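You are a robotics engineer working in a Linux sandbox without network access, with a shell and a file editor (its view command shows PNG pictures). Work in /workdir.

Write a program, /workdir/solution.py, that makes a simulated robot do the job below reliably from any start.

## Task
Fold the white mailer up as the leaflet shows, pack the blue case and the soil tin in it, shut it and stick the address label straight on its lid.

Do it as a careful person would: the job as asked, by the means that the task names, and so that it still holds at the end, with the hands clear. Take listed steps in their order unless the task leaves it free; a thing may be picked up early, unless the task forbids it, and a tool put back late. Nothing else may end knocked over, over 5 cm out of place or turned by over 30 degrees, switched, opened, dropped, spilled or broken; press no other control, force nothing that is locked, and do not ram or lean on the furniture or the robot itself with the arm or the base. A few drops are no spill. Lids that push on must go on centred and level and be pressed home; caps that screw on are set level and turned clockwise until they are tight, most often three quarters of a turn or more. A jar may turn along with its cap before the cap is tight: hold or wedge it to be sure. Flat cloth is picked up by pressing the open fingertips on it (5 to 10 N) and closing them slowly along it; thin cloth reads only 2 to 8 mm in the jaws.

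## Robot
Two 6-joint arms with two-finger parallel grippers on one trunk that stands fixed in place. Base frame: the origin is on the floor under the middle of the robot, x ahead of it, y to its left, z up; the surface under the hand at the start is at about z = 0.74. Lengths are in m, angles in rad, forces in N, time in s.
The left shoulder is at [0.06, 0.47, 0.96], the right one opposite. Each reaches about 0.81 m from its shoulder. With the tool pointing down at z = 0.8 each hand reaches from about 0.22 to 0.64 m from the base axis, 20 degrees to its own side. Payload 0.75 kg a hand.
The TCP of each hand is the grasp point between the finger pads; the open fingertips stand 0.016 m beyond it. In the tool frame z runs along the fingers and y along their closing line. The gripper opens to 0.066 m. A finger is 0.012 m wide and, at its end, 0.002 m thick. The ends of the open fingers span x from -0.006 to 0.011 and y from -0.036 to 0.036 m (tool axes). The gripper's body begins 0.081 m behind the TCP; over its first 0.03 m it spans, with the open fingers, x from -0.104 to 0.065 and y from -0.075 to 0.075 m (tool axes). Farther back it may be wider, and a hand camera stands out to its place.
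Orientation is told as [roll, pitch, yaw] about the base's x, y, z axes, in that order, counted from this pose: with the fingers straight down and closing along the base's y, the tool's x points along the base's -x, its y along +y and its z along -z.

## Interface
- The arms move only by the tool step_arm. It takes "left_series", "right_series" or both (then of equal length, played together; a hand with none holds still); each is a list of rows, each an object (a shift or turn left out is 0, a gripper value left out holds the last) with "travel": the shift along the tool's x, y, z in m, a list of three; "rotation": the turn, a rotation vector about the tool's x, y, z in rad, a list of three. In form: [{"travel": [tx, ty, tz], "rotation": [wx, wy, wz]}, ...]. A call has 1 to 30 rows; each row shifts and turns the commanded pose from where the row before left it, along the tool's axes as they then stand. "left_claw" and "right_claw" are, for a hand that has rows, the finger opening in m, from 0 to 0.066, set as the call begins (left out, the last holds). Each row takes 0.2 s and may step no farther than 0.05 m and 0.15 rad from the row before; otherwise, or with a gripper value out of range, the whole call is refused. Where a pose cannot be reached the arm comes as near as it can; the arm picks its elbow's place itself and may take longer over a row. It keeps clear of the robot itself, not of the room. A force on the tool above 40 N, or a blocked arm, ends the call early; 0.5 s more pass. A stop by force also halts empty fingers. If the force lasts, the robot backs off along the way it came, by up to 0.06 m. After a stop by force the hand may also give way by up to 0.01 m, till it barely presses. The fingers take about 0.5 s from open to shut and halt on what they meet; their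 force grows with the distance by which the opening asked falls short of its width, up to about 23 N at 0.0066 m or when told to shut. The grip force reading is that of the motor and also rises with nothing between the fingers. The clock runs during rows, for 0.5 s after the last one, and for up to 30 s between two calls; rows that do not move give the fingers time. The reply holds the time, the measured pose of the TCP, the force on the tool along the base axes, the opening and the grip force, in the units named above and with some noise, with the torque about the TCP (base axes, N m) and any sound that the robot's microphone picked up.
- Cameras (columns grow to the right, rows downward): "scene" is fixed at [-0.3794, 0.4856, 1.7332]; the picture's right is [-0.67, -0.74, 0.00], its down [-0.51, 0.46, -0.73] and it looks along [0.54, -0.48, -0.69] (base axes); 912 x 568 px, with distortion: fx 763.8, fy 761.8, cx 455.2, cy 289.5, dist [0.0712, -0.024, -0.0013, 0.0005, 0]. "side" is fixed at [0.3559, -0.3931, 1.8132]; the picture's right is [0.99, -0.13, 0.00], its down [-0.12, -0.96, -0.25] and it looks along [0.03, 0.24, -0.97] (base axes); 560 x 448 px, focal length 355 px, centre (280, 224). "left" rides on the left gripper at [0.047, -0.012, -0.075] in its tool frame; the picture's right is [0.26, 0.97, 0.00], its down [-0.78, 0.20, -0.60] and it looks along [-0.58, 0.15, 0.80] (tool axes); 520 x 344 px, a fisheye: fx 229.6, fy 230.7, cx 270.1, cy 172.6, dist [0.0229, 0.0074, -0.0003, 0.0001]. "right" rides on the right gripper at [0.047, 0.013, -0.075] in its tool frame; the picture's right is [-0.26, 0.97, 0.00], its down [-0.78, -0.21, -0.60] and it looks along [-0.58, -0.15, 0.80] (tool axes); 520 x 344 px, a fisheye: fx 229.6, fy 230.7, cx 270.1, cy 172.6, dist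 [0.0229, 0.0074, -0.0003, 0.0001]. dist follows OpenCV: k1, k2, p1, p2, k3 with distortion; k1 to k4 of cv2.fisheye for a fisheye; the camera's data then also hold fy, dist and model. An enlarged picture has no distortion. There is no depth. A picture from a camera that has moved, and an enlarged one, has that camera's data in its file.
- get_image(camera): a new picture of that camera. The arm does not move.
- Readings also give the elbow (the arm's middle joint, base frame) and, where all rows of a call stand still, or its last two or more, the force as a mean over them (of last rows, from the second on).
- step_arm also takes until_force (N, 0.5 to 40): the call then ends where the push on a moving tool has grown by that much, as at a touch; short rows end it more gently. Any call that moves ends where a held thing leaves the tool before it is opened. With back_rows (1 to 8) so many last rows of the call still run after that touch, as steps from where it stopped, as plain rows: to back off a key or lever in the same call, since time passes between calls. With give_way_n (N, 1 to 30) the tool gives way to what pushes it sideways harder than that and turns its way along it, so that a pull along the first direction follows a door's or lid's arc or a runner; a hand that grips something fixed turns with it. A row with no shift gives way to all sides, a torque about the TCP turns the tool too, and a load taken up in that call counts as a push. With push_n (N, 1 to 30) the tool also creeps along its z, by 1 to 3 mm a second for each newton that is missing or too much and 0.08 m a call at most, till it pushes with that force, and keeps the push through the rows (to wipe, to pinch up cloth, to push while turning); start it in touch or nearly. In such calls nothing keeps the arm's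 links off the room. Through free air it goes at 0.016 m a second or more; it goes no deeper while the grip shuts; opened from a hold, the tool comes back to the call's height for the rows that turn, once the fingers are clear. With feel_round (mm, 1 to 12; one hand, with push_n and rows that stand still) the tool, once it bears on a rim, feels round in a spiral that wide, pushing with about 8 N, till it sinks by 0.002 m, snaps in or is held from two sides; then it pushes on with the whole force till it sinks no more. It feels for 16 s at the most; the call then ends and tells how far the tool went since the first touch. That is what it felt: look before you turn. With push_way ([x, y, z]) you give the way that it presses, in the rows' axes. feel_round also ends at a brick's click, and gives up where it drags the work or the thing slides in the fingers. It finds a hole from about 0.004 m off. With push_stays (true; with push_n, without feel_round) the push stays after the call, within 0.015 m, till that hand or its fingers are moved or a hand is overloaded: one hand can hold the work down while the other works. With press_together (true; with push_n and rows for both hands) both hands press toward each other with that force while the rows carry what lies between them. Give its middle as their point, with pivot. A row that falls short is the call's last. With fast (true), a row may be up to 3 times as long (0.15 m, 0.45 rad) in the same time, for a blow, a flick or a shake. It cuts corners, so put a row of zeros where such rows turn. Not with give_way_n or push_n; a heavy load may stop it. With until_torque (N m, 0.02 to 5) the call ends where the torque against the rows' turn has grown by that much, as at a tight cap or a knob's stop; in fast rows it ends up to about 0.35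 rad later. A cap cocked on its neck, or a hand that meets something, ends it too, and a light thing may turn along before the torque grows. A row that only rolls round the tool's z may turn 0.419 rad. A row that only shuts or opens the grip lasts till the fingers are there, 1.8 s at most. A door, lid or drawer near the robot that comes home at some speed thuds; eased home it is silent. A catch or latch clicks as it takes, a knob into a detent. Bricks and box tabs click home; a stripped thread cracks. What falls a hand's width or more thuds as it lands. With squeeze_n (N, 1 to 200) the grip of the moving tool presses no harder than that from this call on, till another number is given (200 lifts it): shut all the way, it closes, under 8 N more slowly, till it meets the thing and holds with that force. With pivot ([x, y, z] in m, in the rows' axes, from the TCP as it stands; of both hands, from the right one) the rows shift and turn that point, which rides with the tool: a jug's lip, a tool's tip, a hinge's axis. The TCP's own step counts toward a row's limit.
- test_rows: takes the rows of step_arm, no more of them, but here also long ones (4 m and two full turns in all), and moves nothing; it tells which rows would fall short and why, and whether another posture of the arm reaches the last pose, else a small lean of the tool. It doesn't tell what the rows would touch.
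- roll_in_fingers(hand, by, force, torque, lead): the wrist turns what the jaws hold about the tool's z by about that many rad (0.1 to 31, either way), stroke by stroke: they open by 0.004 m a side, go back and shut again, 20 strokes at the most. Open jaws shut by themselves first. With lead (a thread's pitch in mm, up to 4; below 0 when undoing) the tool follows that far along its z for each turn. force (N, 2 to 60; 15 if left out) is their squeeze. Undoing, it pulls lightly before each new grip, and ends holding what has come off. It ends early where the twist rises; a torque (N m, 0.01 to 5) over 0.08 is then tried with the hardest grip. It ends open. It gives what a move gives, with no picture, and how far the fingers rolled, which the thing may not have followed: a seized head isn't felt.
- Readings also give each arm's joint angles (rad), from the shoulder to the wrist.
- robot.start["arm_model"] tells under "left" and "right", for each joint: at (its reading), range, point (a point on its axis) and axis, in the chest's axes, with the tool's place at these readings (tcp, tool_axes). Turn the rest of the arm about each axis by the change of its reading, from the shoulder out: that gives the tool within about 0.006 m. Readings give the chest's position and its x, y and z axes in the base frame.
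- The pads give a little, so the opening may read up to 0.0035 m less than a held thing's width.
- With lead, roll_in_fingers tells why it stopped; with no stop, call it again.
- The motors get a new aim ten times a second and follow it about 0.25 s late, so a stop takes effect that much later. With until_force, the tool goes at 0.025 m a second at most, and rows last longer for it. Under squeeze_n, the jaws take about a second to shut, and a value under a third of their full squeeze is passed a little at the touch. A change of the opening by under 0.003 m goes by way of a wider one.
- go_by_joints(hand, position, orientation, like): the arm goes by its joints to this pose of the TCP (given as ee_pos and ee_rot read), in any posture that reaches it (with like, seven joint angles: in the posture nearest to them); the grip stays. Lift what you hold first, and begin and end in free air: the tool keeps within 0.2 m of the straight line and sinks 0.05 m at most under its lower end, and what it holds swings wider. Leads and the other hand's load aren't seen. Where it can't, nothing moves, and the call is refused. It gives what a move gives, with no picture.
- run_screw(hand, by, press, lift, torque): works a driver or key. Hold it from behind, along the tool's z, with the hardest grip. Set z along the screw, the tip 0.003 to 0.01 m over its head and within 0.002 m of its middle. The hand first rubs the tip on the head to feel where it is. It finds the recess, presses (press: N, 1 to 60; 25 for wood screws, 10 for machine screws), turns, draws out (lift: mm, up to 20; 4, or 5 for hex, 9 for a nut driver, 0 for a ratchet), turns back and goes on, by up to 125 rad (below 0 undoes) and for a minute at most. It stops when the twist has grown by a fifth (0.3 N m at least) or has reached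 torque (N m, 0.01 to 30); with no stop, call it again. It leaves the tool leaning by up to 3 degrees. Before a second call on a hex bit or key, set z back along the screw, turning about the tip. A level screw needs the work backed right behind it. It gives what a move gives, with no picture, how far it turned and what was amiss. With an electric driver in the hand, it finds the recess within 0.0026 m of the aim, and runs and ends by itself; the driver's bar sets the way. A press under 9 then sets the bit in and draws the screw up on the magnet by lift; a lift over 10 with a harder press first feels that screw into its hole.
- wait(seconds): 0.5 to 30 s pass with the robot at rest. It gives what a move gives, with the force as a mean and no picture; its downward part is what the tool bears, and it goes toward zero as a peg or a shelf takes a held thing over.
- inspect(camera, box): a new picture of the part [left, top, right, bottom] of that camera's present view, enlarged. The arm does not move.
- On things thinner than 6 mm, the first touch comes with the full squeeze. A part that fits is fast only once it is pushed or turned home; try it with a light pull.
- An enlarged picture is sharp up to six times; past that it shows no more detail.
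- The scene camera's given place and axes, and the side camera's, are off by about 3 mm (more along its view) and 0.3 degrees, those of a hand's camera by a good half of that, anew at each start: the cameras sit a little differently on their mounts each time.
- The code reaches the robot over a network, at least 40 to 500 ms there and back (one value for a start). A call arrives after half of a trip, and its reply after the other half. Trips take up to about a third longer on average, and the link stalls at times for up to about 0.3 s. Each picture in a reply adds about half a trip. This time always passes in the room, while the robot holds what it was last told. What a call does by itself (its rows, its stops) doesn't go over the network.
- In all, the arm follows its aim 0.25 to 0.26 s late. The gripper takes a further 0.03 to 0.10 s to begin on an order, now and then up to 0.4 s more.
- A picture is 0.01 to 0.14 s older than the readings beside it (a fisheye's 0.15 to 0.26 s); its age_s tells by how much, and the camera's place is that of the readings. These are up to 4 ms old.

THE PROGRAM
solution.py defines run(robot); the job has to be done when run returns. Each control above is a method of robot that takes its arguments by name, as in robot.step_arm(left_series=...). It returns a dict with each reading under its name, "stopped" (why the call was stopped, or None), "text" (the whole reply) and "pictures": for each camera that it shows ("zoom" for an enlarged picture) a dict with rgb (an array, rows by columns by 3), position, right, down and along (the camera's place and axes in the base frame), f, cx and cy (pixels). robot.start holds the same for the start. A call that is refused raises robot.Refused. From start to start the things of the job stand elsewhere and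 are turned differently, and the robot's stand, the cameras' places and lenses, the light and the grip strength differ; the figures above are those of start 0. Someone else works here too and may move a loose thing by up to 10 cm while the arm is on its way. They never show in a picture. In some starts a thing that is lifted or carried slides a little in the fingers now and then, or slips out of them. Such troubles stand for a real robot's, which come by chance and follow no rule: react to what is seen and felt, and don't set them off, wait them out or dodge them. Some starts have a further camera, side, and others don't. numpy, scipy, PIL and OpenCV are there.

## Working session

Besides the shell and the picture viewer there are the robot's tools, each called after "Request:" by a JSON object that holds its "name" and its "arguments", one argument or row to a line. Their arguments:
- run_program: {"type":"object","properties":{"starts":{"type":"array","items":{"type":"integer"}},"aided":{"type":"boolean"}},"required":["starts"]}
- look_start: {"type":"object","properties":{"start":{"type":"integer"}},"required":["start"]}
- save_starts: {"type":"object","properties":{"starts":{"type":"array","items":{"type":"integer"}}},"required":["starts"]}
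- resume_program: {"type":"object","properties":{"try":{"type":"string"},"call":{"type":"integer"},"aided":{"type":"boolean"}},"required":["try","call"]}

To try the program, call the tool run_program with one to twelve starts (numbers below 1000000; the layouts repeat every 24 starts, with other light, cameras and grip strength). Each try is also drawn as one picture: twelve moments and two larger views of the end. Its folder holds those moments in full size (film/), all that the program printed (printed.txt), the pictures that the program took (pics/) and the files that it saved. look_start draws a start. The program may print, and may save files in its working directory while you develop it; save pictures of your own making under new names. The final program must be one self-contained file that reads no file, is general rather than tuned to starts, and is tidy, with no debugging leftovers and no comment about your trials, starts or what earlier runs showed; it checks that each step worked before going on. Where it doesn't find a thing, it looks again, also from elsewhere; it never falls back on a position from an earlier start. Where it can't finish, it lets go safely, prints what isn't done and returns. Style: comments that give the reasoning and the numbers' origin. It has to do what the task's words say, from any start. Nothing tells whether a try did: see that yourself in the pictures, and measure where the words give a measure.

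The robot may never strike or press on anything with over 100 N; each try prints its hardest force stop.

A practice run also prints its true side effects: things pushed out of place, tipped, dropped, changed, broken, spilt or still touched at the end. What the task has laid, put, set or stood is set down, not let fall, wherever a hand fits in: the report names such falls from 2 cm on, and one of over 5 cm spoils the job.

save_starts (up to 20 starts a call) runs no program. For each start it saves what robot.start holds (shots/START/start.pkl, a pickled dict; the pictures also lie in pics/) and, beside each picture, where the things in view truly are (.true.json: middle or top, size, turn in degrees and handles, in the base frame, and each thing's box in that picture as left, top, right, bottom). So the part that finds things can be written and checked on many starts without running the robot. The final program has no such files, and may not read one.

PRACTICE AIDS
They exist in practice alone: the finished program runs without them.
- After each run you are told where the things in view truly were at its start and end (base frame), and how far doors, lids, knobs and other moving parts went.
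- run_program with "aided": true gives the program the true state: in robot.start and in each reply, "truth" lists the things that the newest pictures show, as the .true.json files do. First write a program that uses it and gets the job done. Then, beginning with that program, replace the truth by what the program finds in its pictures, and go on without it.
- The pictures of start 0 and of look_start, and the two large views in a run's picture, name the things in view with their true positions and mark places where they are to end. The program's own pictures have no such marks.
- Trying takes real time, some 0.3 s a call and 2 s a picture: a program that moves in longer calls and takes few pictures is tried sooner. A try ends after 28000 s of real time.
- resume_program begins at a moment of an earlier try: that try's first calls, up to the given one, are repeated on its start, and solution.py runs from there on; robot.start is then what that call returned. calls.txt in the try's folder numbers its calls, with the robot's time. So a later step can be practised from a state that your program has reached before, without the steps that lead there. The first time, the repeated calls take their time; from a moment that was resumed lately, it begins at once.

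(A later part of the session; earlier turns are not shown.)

```bash
cd /workdir; cat src/p1_geometry.py src/p2_arm.py
```

```text
"""Fold the white mailer, pack the blue case and the soil tin, shut it and stick the label on.

Card springs back to about 0.55 of the angle it was folded to, so each flap is first prised off
the table and folded well past its place. The rolled side walls then lock the tray, the things go
in, the lid is creased and steered shut, and the label is laid on and wiped down. The cameras
measure the mailer before and after each step, and a step that did not take is done again.

Lengths are in mm, angles in degrees (joints in rad), forces in N. The room frame is the base
frame with z counted from the table top. The mailer's frame lies in the middle of its floor, with
X along its length and Y toward its lid. A side is +1 for right and -1 for left, both for the
hands and for the mailer's two ends.
"""
import copy
import itertools
import re
from collections import Counter, namedtuple
from contextlib import suppress
from functools import partial

import cv2
import numpy as np
from scipy.ndimage import distance_transform_edt, map_coordinates, minimum_filter
from scipy.spatial import cKDTree
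from scipy.spatial.transform import Rotation

X, Y, Z = np.eye(3)
ZERO = np.zeros(3)
TABLE = 740.0 * Z       # the table top in the base frame, from the task
SIDES = (1, -1)


class Setback(Exception):
    """A step went wrong in a way that another try may mend."""


class Stuck(Exception):
    """The job cannot go on."""


# ---------------------------------------------------------------------------------------------
# Geometry
# ---------------------------------------------------------------------------------------------

def unit(v):
    return v / np.linalg.norm(v, axis=-1, keepdims=True)


def wrap(angle, period=360):
    return (angle + period / 2) % period - period / 2


def turn(axis, angle):
    """Rotation matrices about a unit axis, for one angle or an array of them."""
    a = np.radians(angle)[..., None, None]
    K = np.array([[0, -axis[2], axis[1]], [axis[2], 0, -axis[0]], [-axis[1], axis[0], 0]])
    return np.eye(3) + np.sin(a) * K + (1 - np.cos(a)) * (K @ K)


def rotvec(R):
    return Rotation.from_matrix(R).as_rotvec()


def rotation(w):
    return Rotation.from_rotvec(w).as_matrix()


def polar(u, v, angle):
    """The direction that lies `angle` from u toward v."""
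    return u * np.cos(np.radians(angle)) + v * np.sin(np.radians(angle))


def sweep(first, last, step):
    """Even values after `first` up to `last`, no more than `step` apart."""
    return np.linspace(first, last, max(1, int(np.ceil(abs(last - first) / step))) + 1)[1:]


def grid(*axes):
    return np.stack(np.meshgrid(*axes, indexing="ij"), -1).reshape(-1, len(axes))


class Pose:
    """A place with axes, or an array of them. Calling it maps points out of its frame."""

    def __init__(self, p=ZERO, R=np.eye(3)):
        self.p, self.R = np.asarray(p, float), np.asarray(R, float)

    def __call__(self, points):
        points = np.asarray(points, float)
        return points @ np.swapaxes(self.R, -1, -2) + (self.p[..., None, :] if points.ndim > 1 else self.p)

    def __matmul__(self, other):
        return Pose(self.p + (self.R @ other.p[..., None])[..., 0], self.R @ other.R)

    def __add__(self, shift):
        return Pose(self.p + shift, self.R)

    def __getitem__(self, index):
        return Pose(self.p[index], self.R[index])

    def inverse(self):
        return Pose(R=np.swapaxes(self.R, -1, -2)) @ Pose(-self.p)

    def back(self, distance):
        """Drawn back along its own z, which for a hand is along the fingers."""
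        return self + -distance * self.R[..., 2]

    def line(self, other, step, swing):
        """Poses on the straight way to `other`, at most `step` mm and `swing` degrees apart."""
        shift, w = other.p - self.p, rotvec(self.R.T @ other.R)
        parts = sweep(0, 1, 1 / max(np.linalg.norm(shift) / step, np.degrees(np.linalg.norm(w)) / swing, 1))
        return [Pose(self.p + u * shift, self.R @ rotation(u * w)) for u in parts]


def stack(poses):
    return Pose([a.p for a in poses], [a.R for a in poses])


def flat(x, y, yaw):
    """Frames that lie on the table."""
    return Pose(np.stack([x, y, np.zeros_like(x)], -1), turn(Z, yaw))


def about(point, axis, angle):
    R = turn(axis, angle)
    return Pose(point - R @ point, R)


def twist(point, axis):
    """Velocity at the origin and spin of a unit turn about an axis through a point."""
    return np.concatenate([np.cross(point, axis), axis], -1)


def tool(fingers, closing, bulk):
    """Tool axes from the fingers' direction, their closing line and the side of the bulky mount."""
    z = unit(np.asarray(fingers, float))
    y = unit(closing - z * (z @ closing))
    x = np.cross(y, z)
    return np.c_[x, y, z] if x @ bulk < 0 else np.c_[-x, -y, z]


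# ---------------------------------------------------------------------------------------------
# Arms. A hand's pose has the tool's axes and lies in the middle between the fingertips.
# ---------------------------------------------------------------------------------------------

TIP = np.array([2.5, 0.0, 16.0])        # that middle, from the TCP (the task's finger figures)
DOWN = np.diag([-1.0, 1.0, -1.0])       # tool axes at roll = pitch = yaw = 0
# Links, from arm_model. With all joints at zero the arm points straight up.
UPPER_ARM, FOREARM, WRIST = np.array([59.5, 0.0, 300.0]), 300.0, 199.8
JOINT_AXES = (Z, Y, Y, Z, Y, Z)
# The ranges of arm_model, less room for the reading errors, a stretched elbow and a straight wrist.
JOINT_LOW = np.radians([-168, -98, 22, -168, 10, -169])
JOINT_HIGH = np.radians([168, 66, 172, 168, 121, 169])
STIFFNESS = 1e3 * np.array([80, 200, 190, 20, 100, 50])     # N mm per rad, from the sag under load


def block(x, y, z):
    """Points on the faces of a box, about 10 mm apart."""
    points = grid(*[np.linspace(a, b, 2 + int((b - a) / 11)) for a, b in (x, y, z)])
    return points[((points == points.min(0)) | (points == points.max(0))).any(1)]


# The gripper behind its fingers, measured in the pictures: rail, plate, camera, mount and motor.
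GRIPPER = np.vstack([block((-20, 25), (-76, 76), (-99, -73)), block((-35, 32), (-50, 50), (-104, -97)),
                     block((45, 66), (-22, 22), (-94, -71)), block((-110, -35), (-26, 26), (-137, -94)),
                     block((-35, 20), (-22, 22), (-215, -99))]) - TIP
BULK = np.r_[grid([-110], [-26, 26], [-137, -115, -94]), grid([-20, 25], [-76, 76], [-73]), [(66, 0, -71)]] - TIP
# One finger of the shut gripper: a wedge that grows from 12 x 2 mm to 57 x 26 mm.
FINGER = np.array([(x * min(6 + 0.34 * d, 28.5), y, -d) for d in range(0, 90, 6) for x in (-1, -0.5, 0, 0.5, 1)
                   for y in (0.08 * d, min(2 + 0.47 * d, 26))])


def gripper_points(gap):
    return np.vstack([(FINGER + gap / 2 * Y) * (1, s, 1) for s in SIDES] + [GRIPPER])


def fingertip(place, R, toward, gap):
    """The pose that puts the lowest corner of one fingertip, that toward a direction, at a place."""
    corner = (-6 * np.clip(R[2, 0] / 0.1, -1, 1), np.sign(R[:, 1] @ toward) * (gap / 2 + 1), 0)
    return Pose(place - R @ corner, R)


Move = namedtuple("Move", "hand poses claw push contact")


class Hand:
    """One arm: its kinematics, the errors of its readings and what it was last told."""

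    def __init__(self, start, side):
        self.side, self.name = side, "right" if side > 0 else "left"
        shoulder = np.add(start["arm_model"][self.name]["point"][1], start["chest position"])
        self.shoulder = 1e3 * shoulder - TABLE
        self.offset = np.zeros(6)       # true joints less read ones; the hand's camera finds them
        # Friction and weight keep each joint short of its aim. That lag is learnt on the way, as
        # weights of the terms of lag_terms(), beginning with what is usual for these arms.
        self.lag = 1e-3 * np.array([[0, 5, 0], [0, 11, 16], [0, 10, 9], [0, 3, 25], [0, 3, 14], [0, 5, 0]], float)
        self.lag_doubt = np.array([np.diag([2e-3, 3e-3, 8e-3]) ** 2] * 6)
        self.read(start)
        self.rest()
        self.goal, self.push, self.claw = self.pose(), ZERO, self.gap

    def to(self, *poses, claw=None, push=None, contact=ZERO):
        """A move through poses; if given, with a new opening, and a new force at a point of the hand."""
        return Move(self, poses, claw, None if push is None else tuple(push), tuple(contact))

    def read(self, reply):
        tcp = Pose(1e3 * np.array(reply[self.name + "_ee_pos"]) - TABLE,
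                   Rotation.from_euler("xyz", reply[self.name + "_ee_rot"]).as_matrix() @ DOWN)
        self.told = tcp @ Pose(TIP)
        self.q = self.joints(self.told)         # steadier than the joint readings
        self.gap = 1e3 * reply[self.name + "_finger_gap"]
        self.posture = reply[self.name + "_joint angles"]

    def rest(self):
        """At the start and after a stop the robot aims so that the hand about stays where it is."""
        self.way, self.aim_known = np.zeros(6), False
        self.aim = self.aims([self.q + self.offset], [ZERO], ZERO)[0]

    def pose(self):
        return self.chain(self.q + self.offset)[0]

    def chain(self, q):
        """The hand's pose and the joints' twists, for one set of joints or an array of them."""
        frame, twists = Pose(self.shoulder), []
        links = (ZERO, UPPER_ARM, FOREARM * Z, ZERO, ZERO, WRIST * Z + TIP)
        for axis, angle, link in zip(JOINT_AXES, np.moveaxis(np.degrees(q), -1, 0), links):
            frame = frame @ Pose(R=turn(axis, angle))
            twists.append(twist(frame.p, frame.R @ axis))
            frame = frame @ Pose(link)
        return frame, np.stack(twists, -2)

    def joints(self, pose):
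        """Joints for poses, with the elbow up and the wrist bent down."""
        w = pose(-TIP - WRIST * Z) - self.shoulder
        upper, crook = np.linalg.norm(UPPER_ARM), np.arctan2(UPPER_ARM[0], UPPER_ARM[2])
        d = np.clip(np.linalg.norm(w, axis=-1), 10, upper + FOREARM - 1e-3)
        heading, pitch = np.arctan2(w[..., 1], w[..., 0]), np.arctan2(np.hypot(w[..., 0], w[..., 1]), w[..., 2])
        lift = pitch - np.arccos((upper ** 2 + d * d - FOREARM ** 2) / (2 * upper * d)) - crook
        slope = pitch + np.arccos((FOREARM ** 2 + d * d - upper ** 2) / (2 * FOREARM * d))
        M = turn(Y, -np.degrees(slope)) @ turn(Z, -np.degrees(heading)) @ pose.R
        return np.stack([heading, lift, slope - lift, np.arctan2(M[..., 1, 2], M[..., 0, 2]),
                         np.arccos(np.clip(M[..., 2, 2], -1, 1)), np.arctan2(M[..., 2, 1], -M[..., 2, 0])], -1)

    def leeway(self, pose):
        """Degrees to the nearest joint limit, or like room to the robot's plate; below zero is out of reach."""
        q = self.joints(pose)
        # The robot keeps off its plate by the pose that it reads. test_rows puts that limit at
        # x = 168 and z = 100; 10 mm are added.
        corners = self.chain(q - self.offset)[0](BULK)
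        room = np.maximum(corners[..., 0] - 178, corners[..., 2] - 110).min(-1)
        return np.minimum(np.degrees(np.minimum(q - JOINT_LOW, JOINT_HIGH - q).min(-1)), room / 2)

    def torques(self, q, point, force):
        """What the joints bear for a force at a point of the hand, in N mm."""
        pose, twists = self.chain(q)
        return twists @ np.r_[force, np.cross(pose(point), force)]

    def lag_terms(self, q):
        """For each joint: a constant, the way it last moved, and the lever of the hand's weight."""
        return np.c_[np.ones(6), self.way, self.torques(q, -110 * Z, Z) / 400]

    def aims(self, path, pushes, contact):
        """What to command so that the soft joints follow a path and press with given forces."""
        at, aims = self.q + self.offset, []
        self.run = np.zeros(6)          # how far each joint has gone one way
        for q, push in zip(path, pushes):
            moves = np.abs(q - at) > 7e-4
            way = np.where(moves, np.sign(q - at), self.way)
            self.run = np.where(way == self.way, self.run, 0) + moves * np.abs(q - at)
            self.way, at = way, np.where(moves, q, at)
            lead = (self.lag * self.lag_terms(q)).sum(1) + self.torques(q, contact, push) / STIFFNESS
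            aims.append(self.chain(q - self.offset + lead)[0])
        return aims

    def learn(self):
        """Kalman update of the lag after a move through free air."""
        lags, terms = self.joints(self.aim) - self.q, self.lag_terms(self.q + self.offset)
        for j in np.flatnonzero((self.run > 3e-3) & self.aim_known):
            P = self.lag_doubt[j] + np.diag([7e-4, 3e-4, 0]) ** 2
            gain = P @ terms[j] / (terms[j] @ P @ terms[j] + 1.5e-3 ** 2)
            self.lag[j] += gain * (lags[j] - terms[j] @ self.lag[j])
            self.lag_doubt[j] = P - np.outer(gain, terms[j] @ P)
```

```bash
cd /workdir; cat src/p8_planning.py src/p9_job.py
```

```text
# ---------------------------------------------------------------------------------------------
# Planning: no one place suits all steps, so the mailer is slid to where the next ones fit
# ---------------------------------------------------------------------------------------------

# The places considered: x, y and yaw, in steps of 10 mm and 10 degrees.
PLACES = grid(np.arange(250, 491, 10), np.arange(-200, 201, 10), np.arange(-180, 180, 10))
LATTICE = (25, 41, 36)
FLOOR_CORNERS = grid([-85, 85], [-45, 45], [0])


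class Rehearsal(Rig):
    """Goes through moves without the robot, and notes the poses and the room that they take."""

    def __init__(self, rig):
        vars(self).update(vars(rig), frame=Pose(), attempt=0)
        self.hands = {s: copy.copy(hand) for s, hand in rig.hands.items()}
        self.case, self.tin = copy.copy(rig.case), copy.copy(rig.tin)
        self.mailer = rig.mailer.but(dict(x=0, y=0, yaw=0))
        self.poses, self.solids = {}, [self.mailer.points()]

    def follow(self, paths, times, **options):
        for (hand, _, claw, *_), path in paths.items():
            hand = self.hands[hand.side]
            hand.goal, hand.gap = path[-1], hand.gap if claw is None else claw
            for pose in path:
                # Poses within about 15 mm and 10 degrees of each other count as one.
                key = (hand.side, *np.rint(pose.p / 15), *np.rint(5 * pose.R.ravel()))
                if key not in self.poses:
                    self.poses[key] = (hand, pose)
                    self.solids.append(pose(gripper_points(hand.gap)))

    def fly(self, hand, pose, claw=None):
        self.follow({hand.to(claw=claw): stack([pose])}, None)

    def arrive(self, *moves, within=0, **options):
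        self.go(*moves, **options)

    def where(self, hand):
        return self.goal(hand)

    def skip(self, *args, **options):
        pass

    look = wait = require = skip

    def fits(self, places, spare=0):
        """For each place of the mailer: is all that was noted in reach, by `spare` degrees, and clear?"""
        frames = flat(*np.transpose(places))
        good = self.ground.table[self.ground.cell(frames(FLOOR_CORNERS))].all(1)
        for hand, pose in self.poses.values():
            good[good] = hand.leeway(frames[good] @ pose) > spare
        solids = np.vstack(self.solids)
        solids = np.maximum(solids[solids[:, 2].argsort()], (-np.inf, -np.inf, 0))
        lowest = solids[np.unique(np.rint(solids[:, :2] / 8), axis=0, return_index=True)[1]]
        for part in range(20):
            good[good] = self.ground.above(frames[good](lowest[part::20])).min(1) >= 0
        return good


def place_of(rig):
    return np.array([rig.mailer["x"], rig.mailer["y"], wrap(rig.mailer["yaw"])])


def shift_to(rig, places):
    return wrap(places - place_of(rig), np.array([1e4, 1e4, 360]))


def rehearse(rig, step):
    trials = [Rehearsal(rig) for _ in step.ways]
    for trial, way in zip(trials, step.ways):
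        way(trial)
        if step.ahead:
            mailer = trial.mailer
            step.ahead(trial)
            trial.mailer = mailer
    return trials


def best_place(rig, steps, good):
    """Of the good places, that which suits the longest run of the steps, with 20 mm to spare if it can."""
    scores = []
    for step in steps:
        trials = rehearse(rig, step)
        fits = np.array([trial.fits(PLACES[good]) for trial in trials])
        if not fits.any():
            break
        rig, good[good] = trials[fits.sum(1).argmax()], fits.any(0)
        spare = distance_transform_edt(good.reshape(LATTICE), sampling=(10, 10, 14)).ravel()
        scores.append(np.minimum(spare, 20) + 0.02 * spare)
    if not scores:
        raise Stuck(f"there is no room to {steps[0].name}")
    return PLACES[np.argmax(10 * (scores[0] > 0) * len(scores) + sum(scores))]


def handles(rig):
    """The ways to take hold of the mailer: one hand grips what stands up, or else two press on it."""
    mailer, grips = rig.mailer, []
    for s in SIDES if mailer["lid"] < 12 else ():
        if mailer["outer", s] > 80:
            grips.append(side_grip(rig, s, forward=15).poses[0])
        elif mailer["outer", s] < 12 and mailer["back ear", s] > 68 and mailer["back"] < 60:
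            place = on(rig, ("back ear", s), (127.5 * s, 90, 1.5)).p
            grips += [Pose(place, tool(-Z, X, bulk)) for bulk in ((-Y, Y) if mailer["back"] < 12 else (-Y,))]
    if grips:
        return [[hand.to(grip, claw=28)] for grip in grips for hand in rig.hands.values()]
    # Fingertips hold little better than the table does, so they press far out.
    spots = [(89.5 * s, -35, 60) if mailer["outer", s] > 80 else (143 * s, 0, CARD) if mailer["outer", s] < 12
             else (65 * s, 0, CARD) for s in SIDES]
    if mailer["front"] < 5 and mailer["back"] < 5:
        spots += [(0, 262, CARD), (0, 190, CARD), (0, -92, CARD)]
    pairs = []
    for pair in itertools.permutations(np.array(spots), 2):
        out = (pair[0] - pair[1]) * (1, 1, 0)
        if np.linalg.norm(out) > 120:
            along = np.cross(Z, unit(out))
            pairs.append([rig.hands[s].to(fingertip(spot, turn(along, 17 * s) @ tool(-Z, along, s * out), ZERO, 20),
                                          claw=20, push=-10 * Z) for s, spot in zip(SIDES, pair)])
    return pairs


def tolls(rig):
    """For each way to hold the mailer, what it costs to slide it through each place."""
    free = Rehearsal(rig).fits(PLACES).reshape(LATTICE)
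    frames, prices = flat(*PLACES.T), []
    for moves in handles(rig):
        trial = Rehearsal(rig)
        trial.solids = []
        for move in moves:
            trial.fly(move.hand, move.poses[0], move.claw)
            trial.fly(move.hand, move.poses[0] + 60 * Z)
        tips = frames(np.array([move.poses[0].p for move in moves]))
        # The table has to bear the fingertips, and the arms must not cross.
        good = rig.ground.table[rig.ground.cell(tips)].all(1)
        if len(moves) > 1:
            good &= unit(tips[:, 1] - tips[:, 0])[:, 1] > 0.55
        else:
            good &= moves[0].hand.side * tips[:, 0, 1] < 60
        good[good] = trial.fits(PLACES[good], 3)
        # Pressing where the far end of the blank is free to lag behind turns it less well.
        slip = 0.5 * any(0 < move.poses[0].p[1] - 150 < 80 for move in moves)
        prices.append(1 + slip + 30 * ~free + 2 * ~minimum_filter(free, (3, 3, 1)) + 100 * ~good.reshape(LATTICE))
    return np.reshape(prices, (len(prices), -1))


def costs_to(target, prices):
    price, cost = prices.min(0).reshape(LATTICE), np.where((PLACES == target).all(1), 0, np.inf).reshape(LATTICE)
    for _ in range(sum(LATTICE)):
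        cost = np.minimum(cost, price + minimum_filter(cost, 3, mode=("nearest", "nearest", "wrap")))
    return cost.ravel()


def next_leg(rig, prices, cost):
    """The handles and the end of the straight leg, up to 150 mm and 45 degrees, that gains most."""
    here, shifts = place_of(rig), shift_to(rig, PLACES)
    gains = cost < max(cost[np.abs(shifts).sum(1).argmin()], 0.5)
    near = np.flatnonzero(gains & (np.abs(shifts) <= (150, 150, 45)).all(1))
    passed = np.rint((here + shifts[near, None] * np.linspace(0, 1, 12)[:, None] - PLACES[0]) / 10).astype(int)
    passed = np.ravel_multi_index(tuple(np.moveaxis(passed, -1, 0)), LATTICE, mode=("clip", "clip", "wrap"))
    length = np.abs(shifts[near]).max(1) / 10 + 0.01 * np.linalg.norm(shifts[near], axis=1)
    # The way to take hold has to suit the very place where the mailer lies.
    out_of_reach = [any(move.hand.leeway(flat(*here) @ stack([move.poses[0], move.poses[0] + 60 * Z])).min() < -1
                        for move in moves) for moves in handles(rig)]
    totals = (cost[near] + 0.7 * length * prices[:, passed].mean(-1) + prices[:, passed[:, 0]] + 5 * (cost[near] > 0)
              + 1000 * np.c_[out_of_reach])
    pair, end = np.unravel_index(totals.argmin(), totals.shape)
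    return handles(rig)[pair], here + shifts[near[end]]


def slide(rig, moves, end):
    hands = [move.hand for move in moves]
    rig.approach(*[hover(move, 60) for move in moves])
    way = [rig.frame.inverse() @ flat(*(place_of(rig) + share * shift_to(rig, end))) for share in sweep(0, 1, 1 / 6)]
    if len(moves) == 1:
        grasp(rig, *moves)
        rig.arrive(hands[0].to(*[part @ moves[0].poses[0] + Z for part in way]), step=15, swing=5, within=3)
        let_go(rig, hands[0], back=60)
    else:
        press(rig, *moves)
        drags = []
        for move in moves:
            pose = rig.goal(move.hand)
            shift = (way[-1] @ pose).p - pose.p
            # The table's friction is about half of the push.
            drags.append(move.hand.to(*[part @ pose for part in way],
                                      push=move.push + 5 * shift / max(np.linalg.norm(shift), 10)))
        rig.go(*drags, step=10, swing=4, hold=1)
        # The soft arms fall short, so they go on by as much again, and lift from where they truly are.
        rig.go(*[hand.to(rig.goal(hand) + (rig.goal(hand).p - rig.where(hand).p) * (1, 1, 0)) for hand in hands],
               step=3, hold=1)
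        rig.go(*[hand.to(rig.where(hand) + 10 * Z, rig.where(hand) + 60 * Z, push=ZERO) for hand in hands])
    rig.expect(dict(zip(("x", "y", "yaw"), end)))
    rig.look(hands=hands)


def make_room(rig, steps):
    """Returns a way to do the first of the steps, after sliding the mailer if none fits where it lies."""
    trials = dict(zip(steps[0].ways, rehearse(rig, steps[0])))

    def fitting(place, spare=0):
        return next((way for way, trial in trials.items() if trial.fits([place], spare)[0]), None)

    if way := fitting(place_of(rig), 2):
        return way
    prices = tolls(rig)
    # Most steps need the lid to point away from the robot.
    target = best_place(rig, steps, (np.abs(PLACES[:, 2] + 90) <= 40) & (prices.min(0) < 100))
    cost = costs_to(target, prices)
    for leg in range(10):
        miss, way = np.abs(shift_to(rig, target) / (7, 7, 3)).max(), fitting(place_of(rig))
        if miss < (2 if way else 0.8) + 0.2 * leg:
            rig.withdraw()
            return way or fitting(target)
        slide(rig, *next_leg(rig, prices, cost))
    raise Setback("the mailer will not slide to its place")


# ---------------------------------------------------------------------------------------------
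# The job
# ---------------------------------------------------------------------------------------------

# Where the left hand looks at the blank from (the right one mirrors it): place, fingers, closing
# line and mount. They differ in every joint, so that each joint's reading error can be told apart.
LOOKOUTS = (((330, 170, 150), (0, -0.3, -1), X, -Y), ((430, 120, 130), (0.25, -0.25, -1), Y, -X),
            ((300, 70, 140), (0.1, 0, -1), Y, X), ((400, 200, 170), (0, -0.8, -0.6), X, Y),
            ((330, 130, 130), (-0.3, 0.25, -1), Y, X), ((400, 30, 130), (0.3, -0.4, -1), Y, X))


def survey(rig):
    """Finds the blank, calibrates arms and cameras on its outline, and maps what stands round it."""
    for hand in rig.hands.values():
        rig.take_aim(hand, rig.parking(hand))
        hand.goal = hand.pose()
        rig.park(hand)
    wide = [rig.picture(name) for name in rig.wide]
    rig.mailer = measure(wide, rig.mailer.but(dict(x=380, y=0)), span=260, swing=180)
    views = [view for view in (rig.zoom(name, rig.mailer.points()) for name in rig.wide) if view]
    fit(views, rig.mailer, dict(x=30, y=30, yaw=10))
    rig.frame = Pose()
    for s, hand in rig.hands.items():
        views.append(rig.picture(hand.name))
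        for lookout in LOOKOUTS:
            place, fingers, closing, bulk = np.array(lookout) * (1, -s, 1)
            rig.fly(hand, Pose(place, tool(fingers, closing, bulk)))
            views.append(rig.picture(hand.name))
        wide += [rig.picture(name) for name in rig.wide]        # now the arm hides other things
        rig.park(hand)
    fit(views, rig.mailer, dict(x=10, y=10, yaw=2), (40, 30, 20, 12, 8, 5, 3, 3, 2), calibrate=True)
    for hand in rig.hands.values():
        found, shown = agreement([view for view in views if view.camera.hand is hand], rig.mailer)
        rig.require(found > max(0.55 * shown, 150), f"the {hand.name} hand's pictures of the blank do not agree")
    views = wide + [view for view in views if view.camera.hand]
    for thing, side in ((rig.case, 1), (rig.label, -1)):
        score, thing.frame = spot(views, thing, (430, -320 * side), 300, thing.frame.p[2])
        rig.require(score > 0.3, f"the {thing.name} is not to be seen")
    rig.tin.frame = rig.case.frame      # it shares the board; a closer look will find it
    rig.ground.carve(views + list(rig.wide.values()), rig.mailer, rig.case, rig.label)
    rig.look()


# `ways` are the choices for what happens at the mailer; `fetch` comes before that, elsewhere.
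# Afterwards the `creases` are measured, `check` looks at the loose things, and `done` judges.
# `ahead` has to fit at the same place, since the mailer is hard to take hold of in between.
Step = namedtuple("Step", "name ways done creases fetch check ahead", defaults=((), None, None, None))


def steps_of_job():
    def bend(name, ways, least, *creases):
        return Step(name, ways, lambda rig: all(rig.mailer[crease] > least for crease in creases), creases)

    def pack(name):
        def with_thing(function):
            return lambda rig: function(rig, getattr(rig, name))
        return Step(f"pack the {name}", [with_thing(set_down)], with_thing(lambda rig, thing: thing.placed), (),
                    with_thing(pick_up), with_thing(check_packed))

    word, steps = {1: "right", -1: "left"}, []
    walls, wings = ([(name, s) for s in SIDES] for name in ("outer", "wing"))
    for s in SIDES:
        steps += [bend(f"lift the {word[s]} back ear", [partial(prise, side=h, flap=BACK_EAR[s], slant=12) for h in (s, -s)],
                       4, ("back ear", s)),
                  bend(f"lift the {word[s]} side wall", [partial(prise, side=s, flap=INNER[s])], 4, ("inner", s)),
                  bend(f"fold the {word[s]} back ear", [partial(fold_back_ear, s=s)], 68, ("back ear", s))]
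    steps += [bend("lift the front wall", [partial(prise, side=s, flap=FRONT[s], pinch=13.5) for s in (-1, 1)], 4, "front"),
              bend("fold the front wall", [partial(fold_front, s=s) for s in (-1, 1)], 74, "front")]
    steps += [bend(f"fold the {word[s]} front ear", [partial(fold_front_ear, s=s)], 68, ("front ear", s)) for s in (-1, 1)]
    return steps + [
        Step("roll one side wall", [partial(roll_first, s=s) for s in SIDES], lambda rig: len(open_sides(rig)) < 2,
             ("back", *walls)),
        Step("roll the other side wall", [roll_second], lambda rig: not open_sides(rig), walls),
        pack("case"), pack("tin"),
        bend("crease the tuck flap", [crease_tuck], 40, "tuck"),
        Step("crease the wings and the lid", [crease_wings],
             lambda rig: rig.mailer["lid"] > 10 and min(rig.mailer[wing] for wing in wings) > 72,
             ("back", "lid", *wings), ahead=shut),
        bend("shut the lid", [shut], 84, "lid"),
        Step("square the walls", [square_up], lambda rig: rig.squared, ("lid",)),
        Step("stick the label on", [lay_label], lambda rig: rig.label.placed, (), fetch_label, check_labelled),
        Step("wipe the label down", [wipe_label], lambda rig: rig.wiped)]


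def put_back(rig):
    hand, thing, taken, _ = rig.load
    pose = rig.frame.inverse() @ taken
    rig.fly(hand, pose + 35 * Z)
    press(rig, hand.to(pose, push=-2 * Z))
    rig.load = None
    let_go(rig, hand, min(hand.gap + 16, 66))


def back_off(rig, trouble):
    """Gets the hands free of the card after a setback."""
    if rig.load and (isinstance(trouble, Slipped) or rig.load.hand.gap < rig.load.thing.size[2] - 1):
        under = rig.load.hand.pose().p * (1, 1, 0)
        if rig.load.thing is not rig.label:
            rig.load.thing.frame = Pose(under + support(rig, under) * Z, rig.load.thing.frame.R)
        rig.load = None
    for hand in rig.hands.values():
        hand.goal, loaded = hand.pose(), rig.load and rig.load.hand is hand
        if cKDTree(rig.mailer.points()).query(hand.goal.p)[0] < 50 or hand.goal.p[2] < 60:
            with suppress(Setback):
                let_go(rig, hand, None if loaded else min(hand.gap + 14, 66), 55)
    if rig.load and rig.load.thing is not rig.label:
        put_back(rig)
    for hand in rig.hands.values():
        rig.fly(hand, rig.frame.inverse() @ rig.parking(hand))


def review(rig, step):
    """Sees what a step did. If that is a surprise, the hands' cameras look from both sides as well."""
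    expected, sure = rig.mailer, False
    with suppress(Setback):
        sure = rig.look(*step.creases)
    if not sure:
        for s, hand in rig.hands.items():
            place = (np.clip(rig.mailer["x"], 300, 420), rig.mailer["y"] - 210 * s, 180)
            rig.fly(hand, rig.frame.inverse() @ Pose(place, tool(-Z, X, s * Y)), claw=66)
        rig.mailer = rig.mailer.but({crease: expected[crease] for crease in step.creases})
        rig.look(*step.creases, hands=rig.hands.values())
    if step.check and not rig.load:
        step.check(rig)
        rig.withdraw()


def work(rig, steps):
    """Takes the first step that isn't done, until none is left or one has failed too often."""
    tries = Counter()
    while todo := [step for step in steps if not step.done(rig)]:
        step = todo[0]
        rig.attempt = tries[step.name]
        tries[step.name] += 1
        if rig.attempt == 6:
            raise Stuck(f"six tries did not {step.name}")
        try:
            way = step.ways[0] if rig.load else make_room(rig, todo)
            if step.fetch and not rig.load:
                step.fetch(rig)
            way(rig)
            rig.withdraw()
            review(rig, step)
        except Setback as trouble:
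            print(f"Trying again to {step.name}: {trouble}.")
            for mend in (partial(back_off, rig, trouble), partial(review, rig, step)):
                with suppress(Setback):
                    mend()


def run(robot):
    rig, steps = Rig(robot), steps_of_job()
    try:
        for last in (False, False, True):
            try:
                survey(rig)
                break
            except Setback as trouble:
                if last:
                    raise Stuck(trouble)
        work(rig, steps)
    except Stuck as trouble:
        print(f"Giving up: {trouble}. Not done: {', '.join(step.name for step in steps if not step.done(rig))}.")
    with suppress(Setback):
        if rig.load:
            put_back(rig)
        for hand in rig.hands.values():
            rig.park(hand)
```

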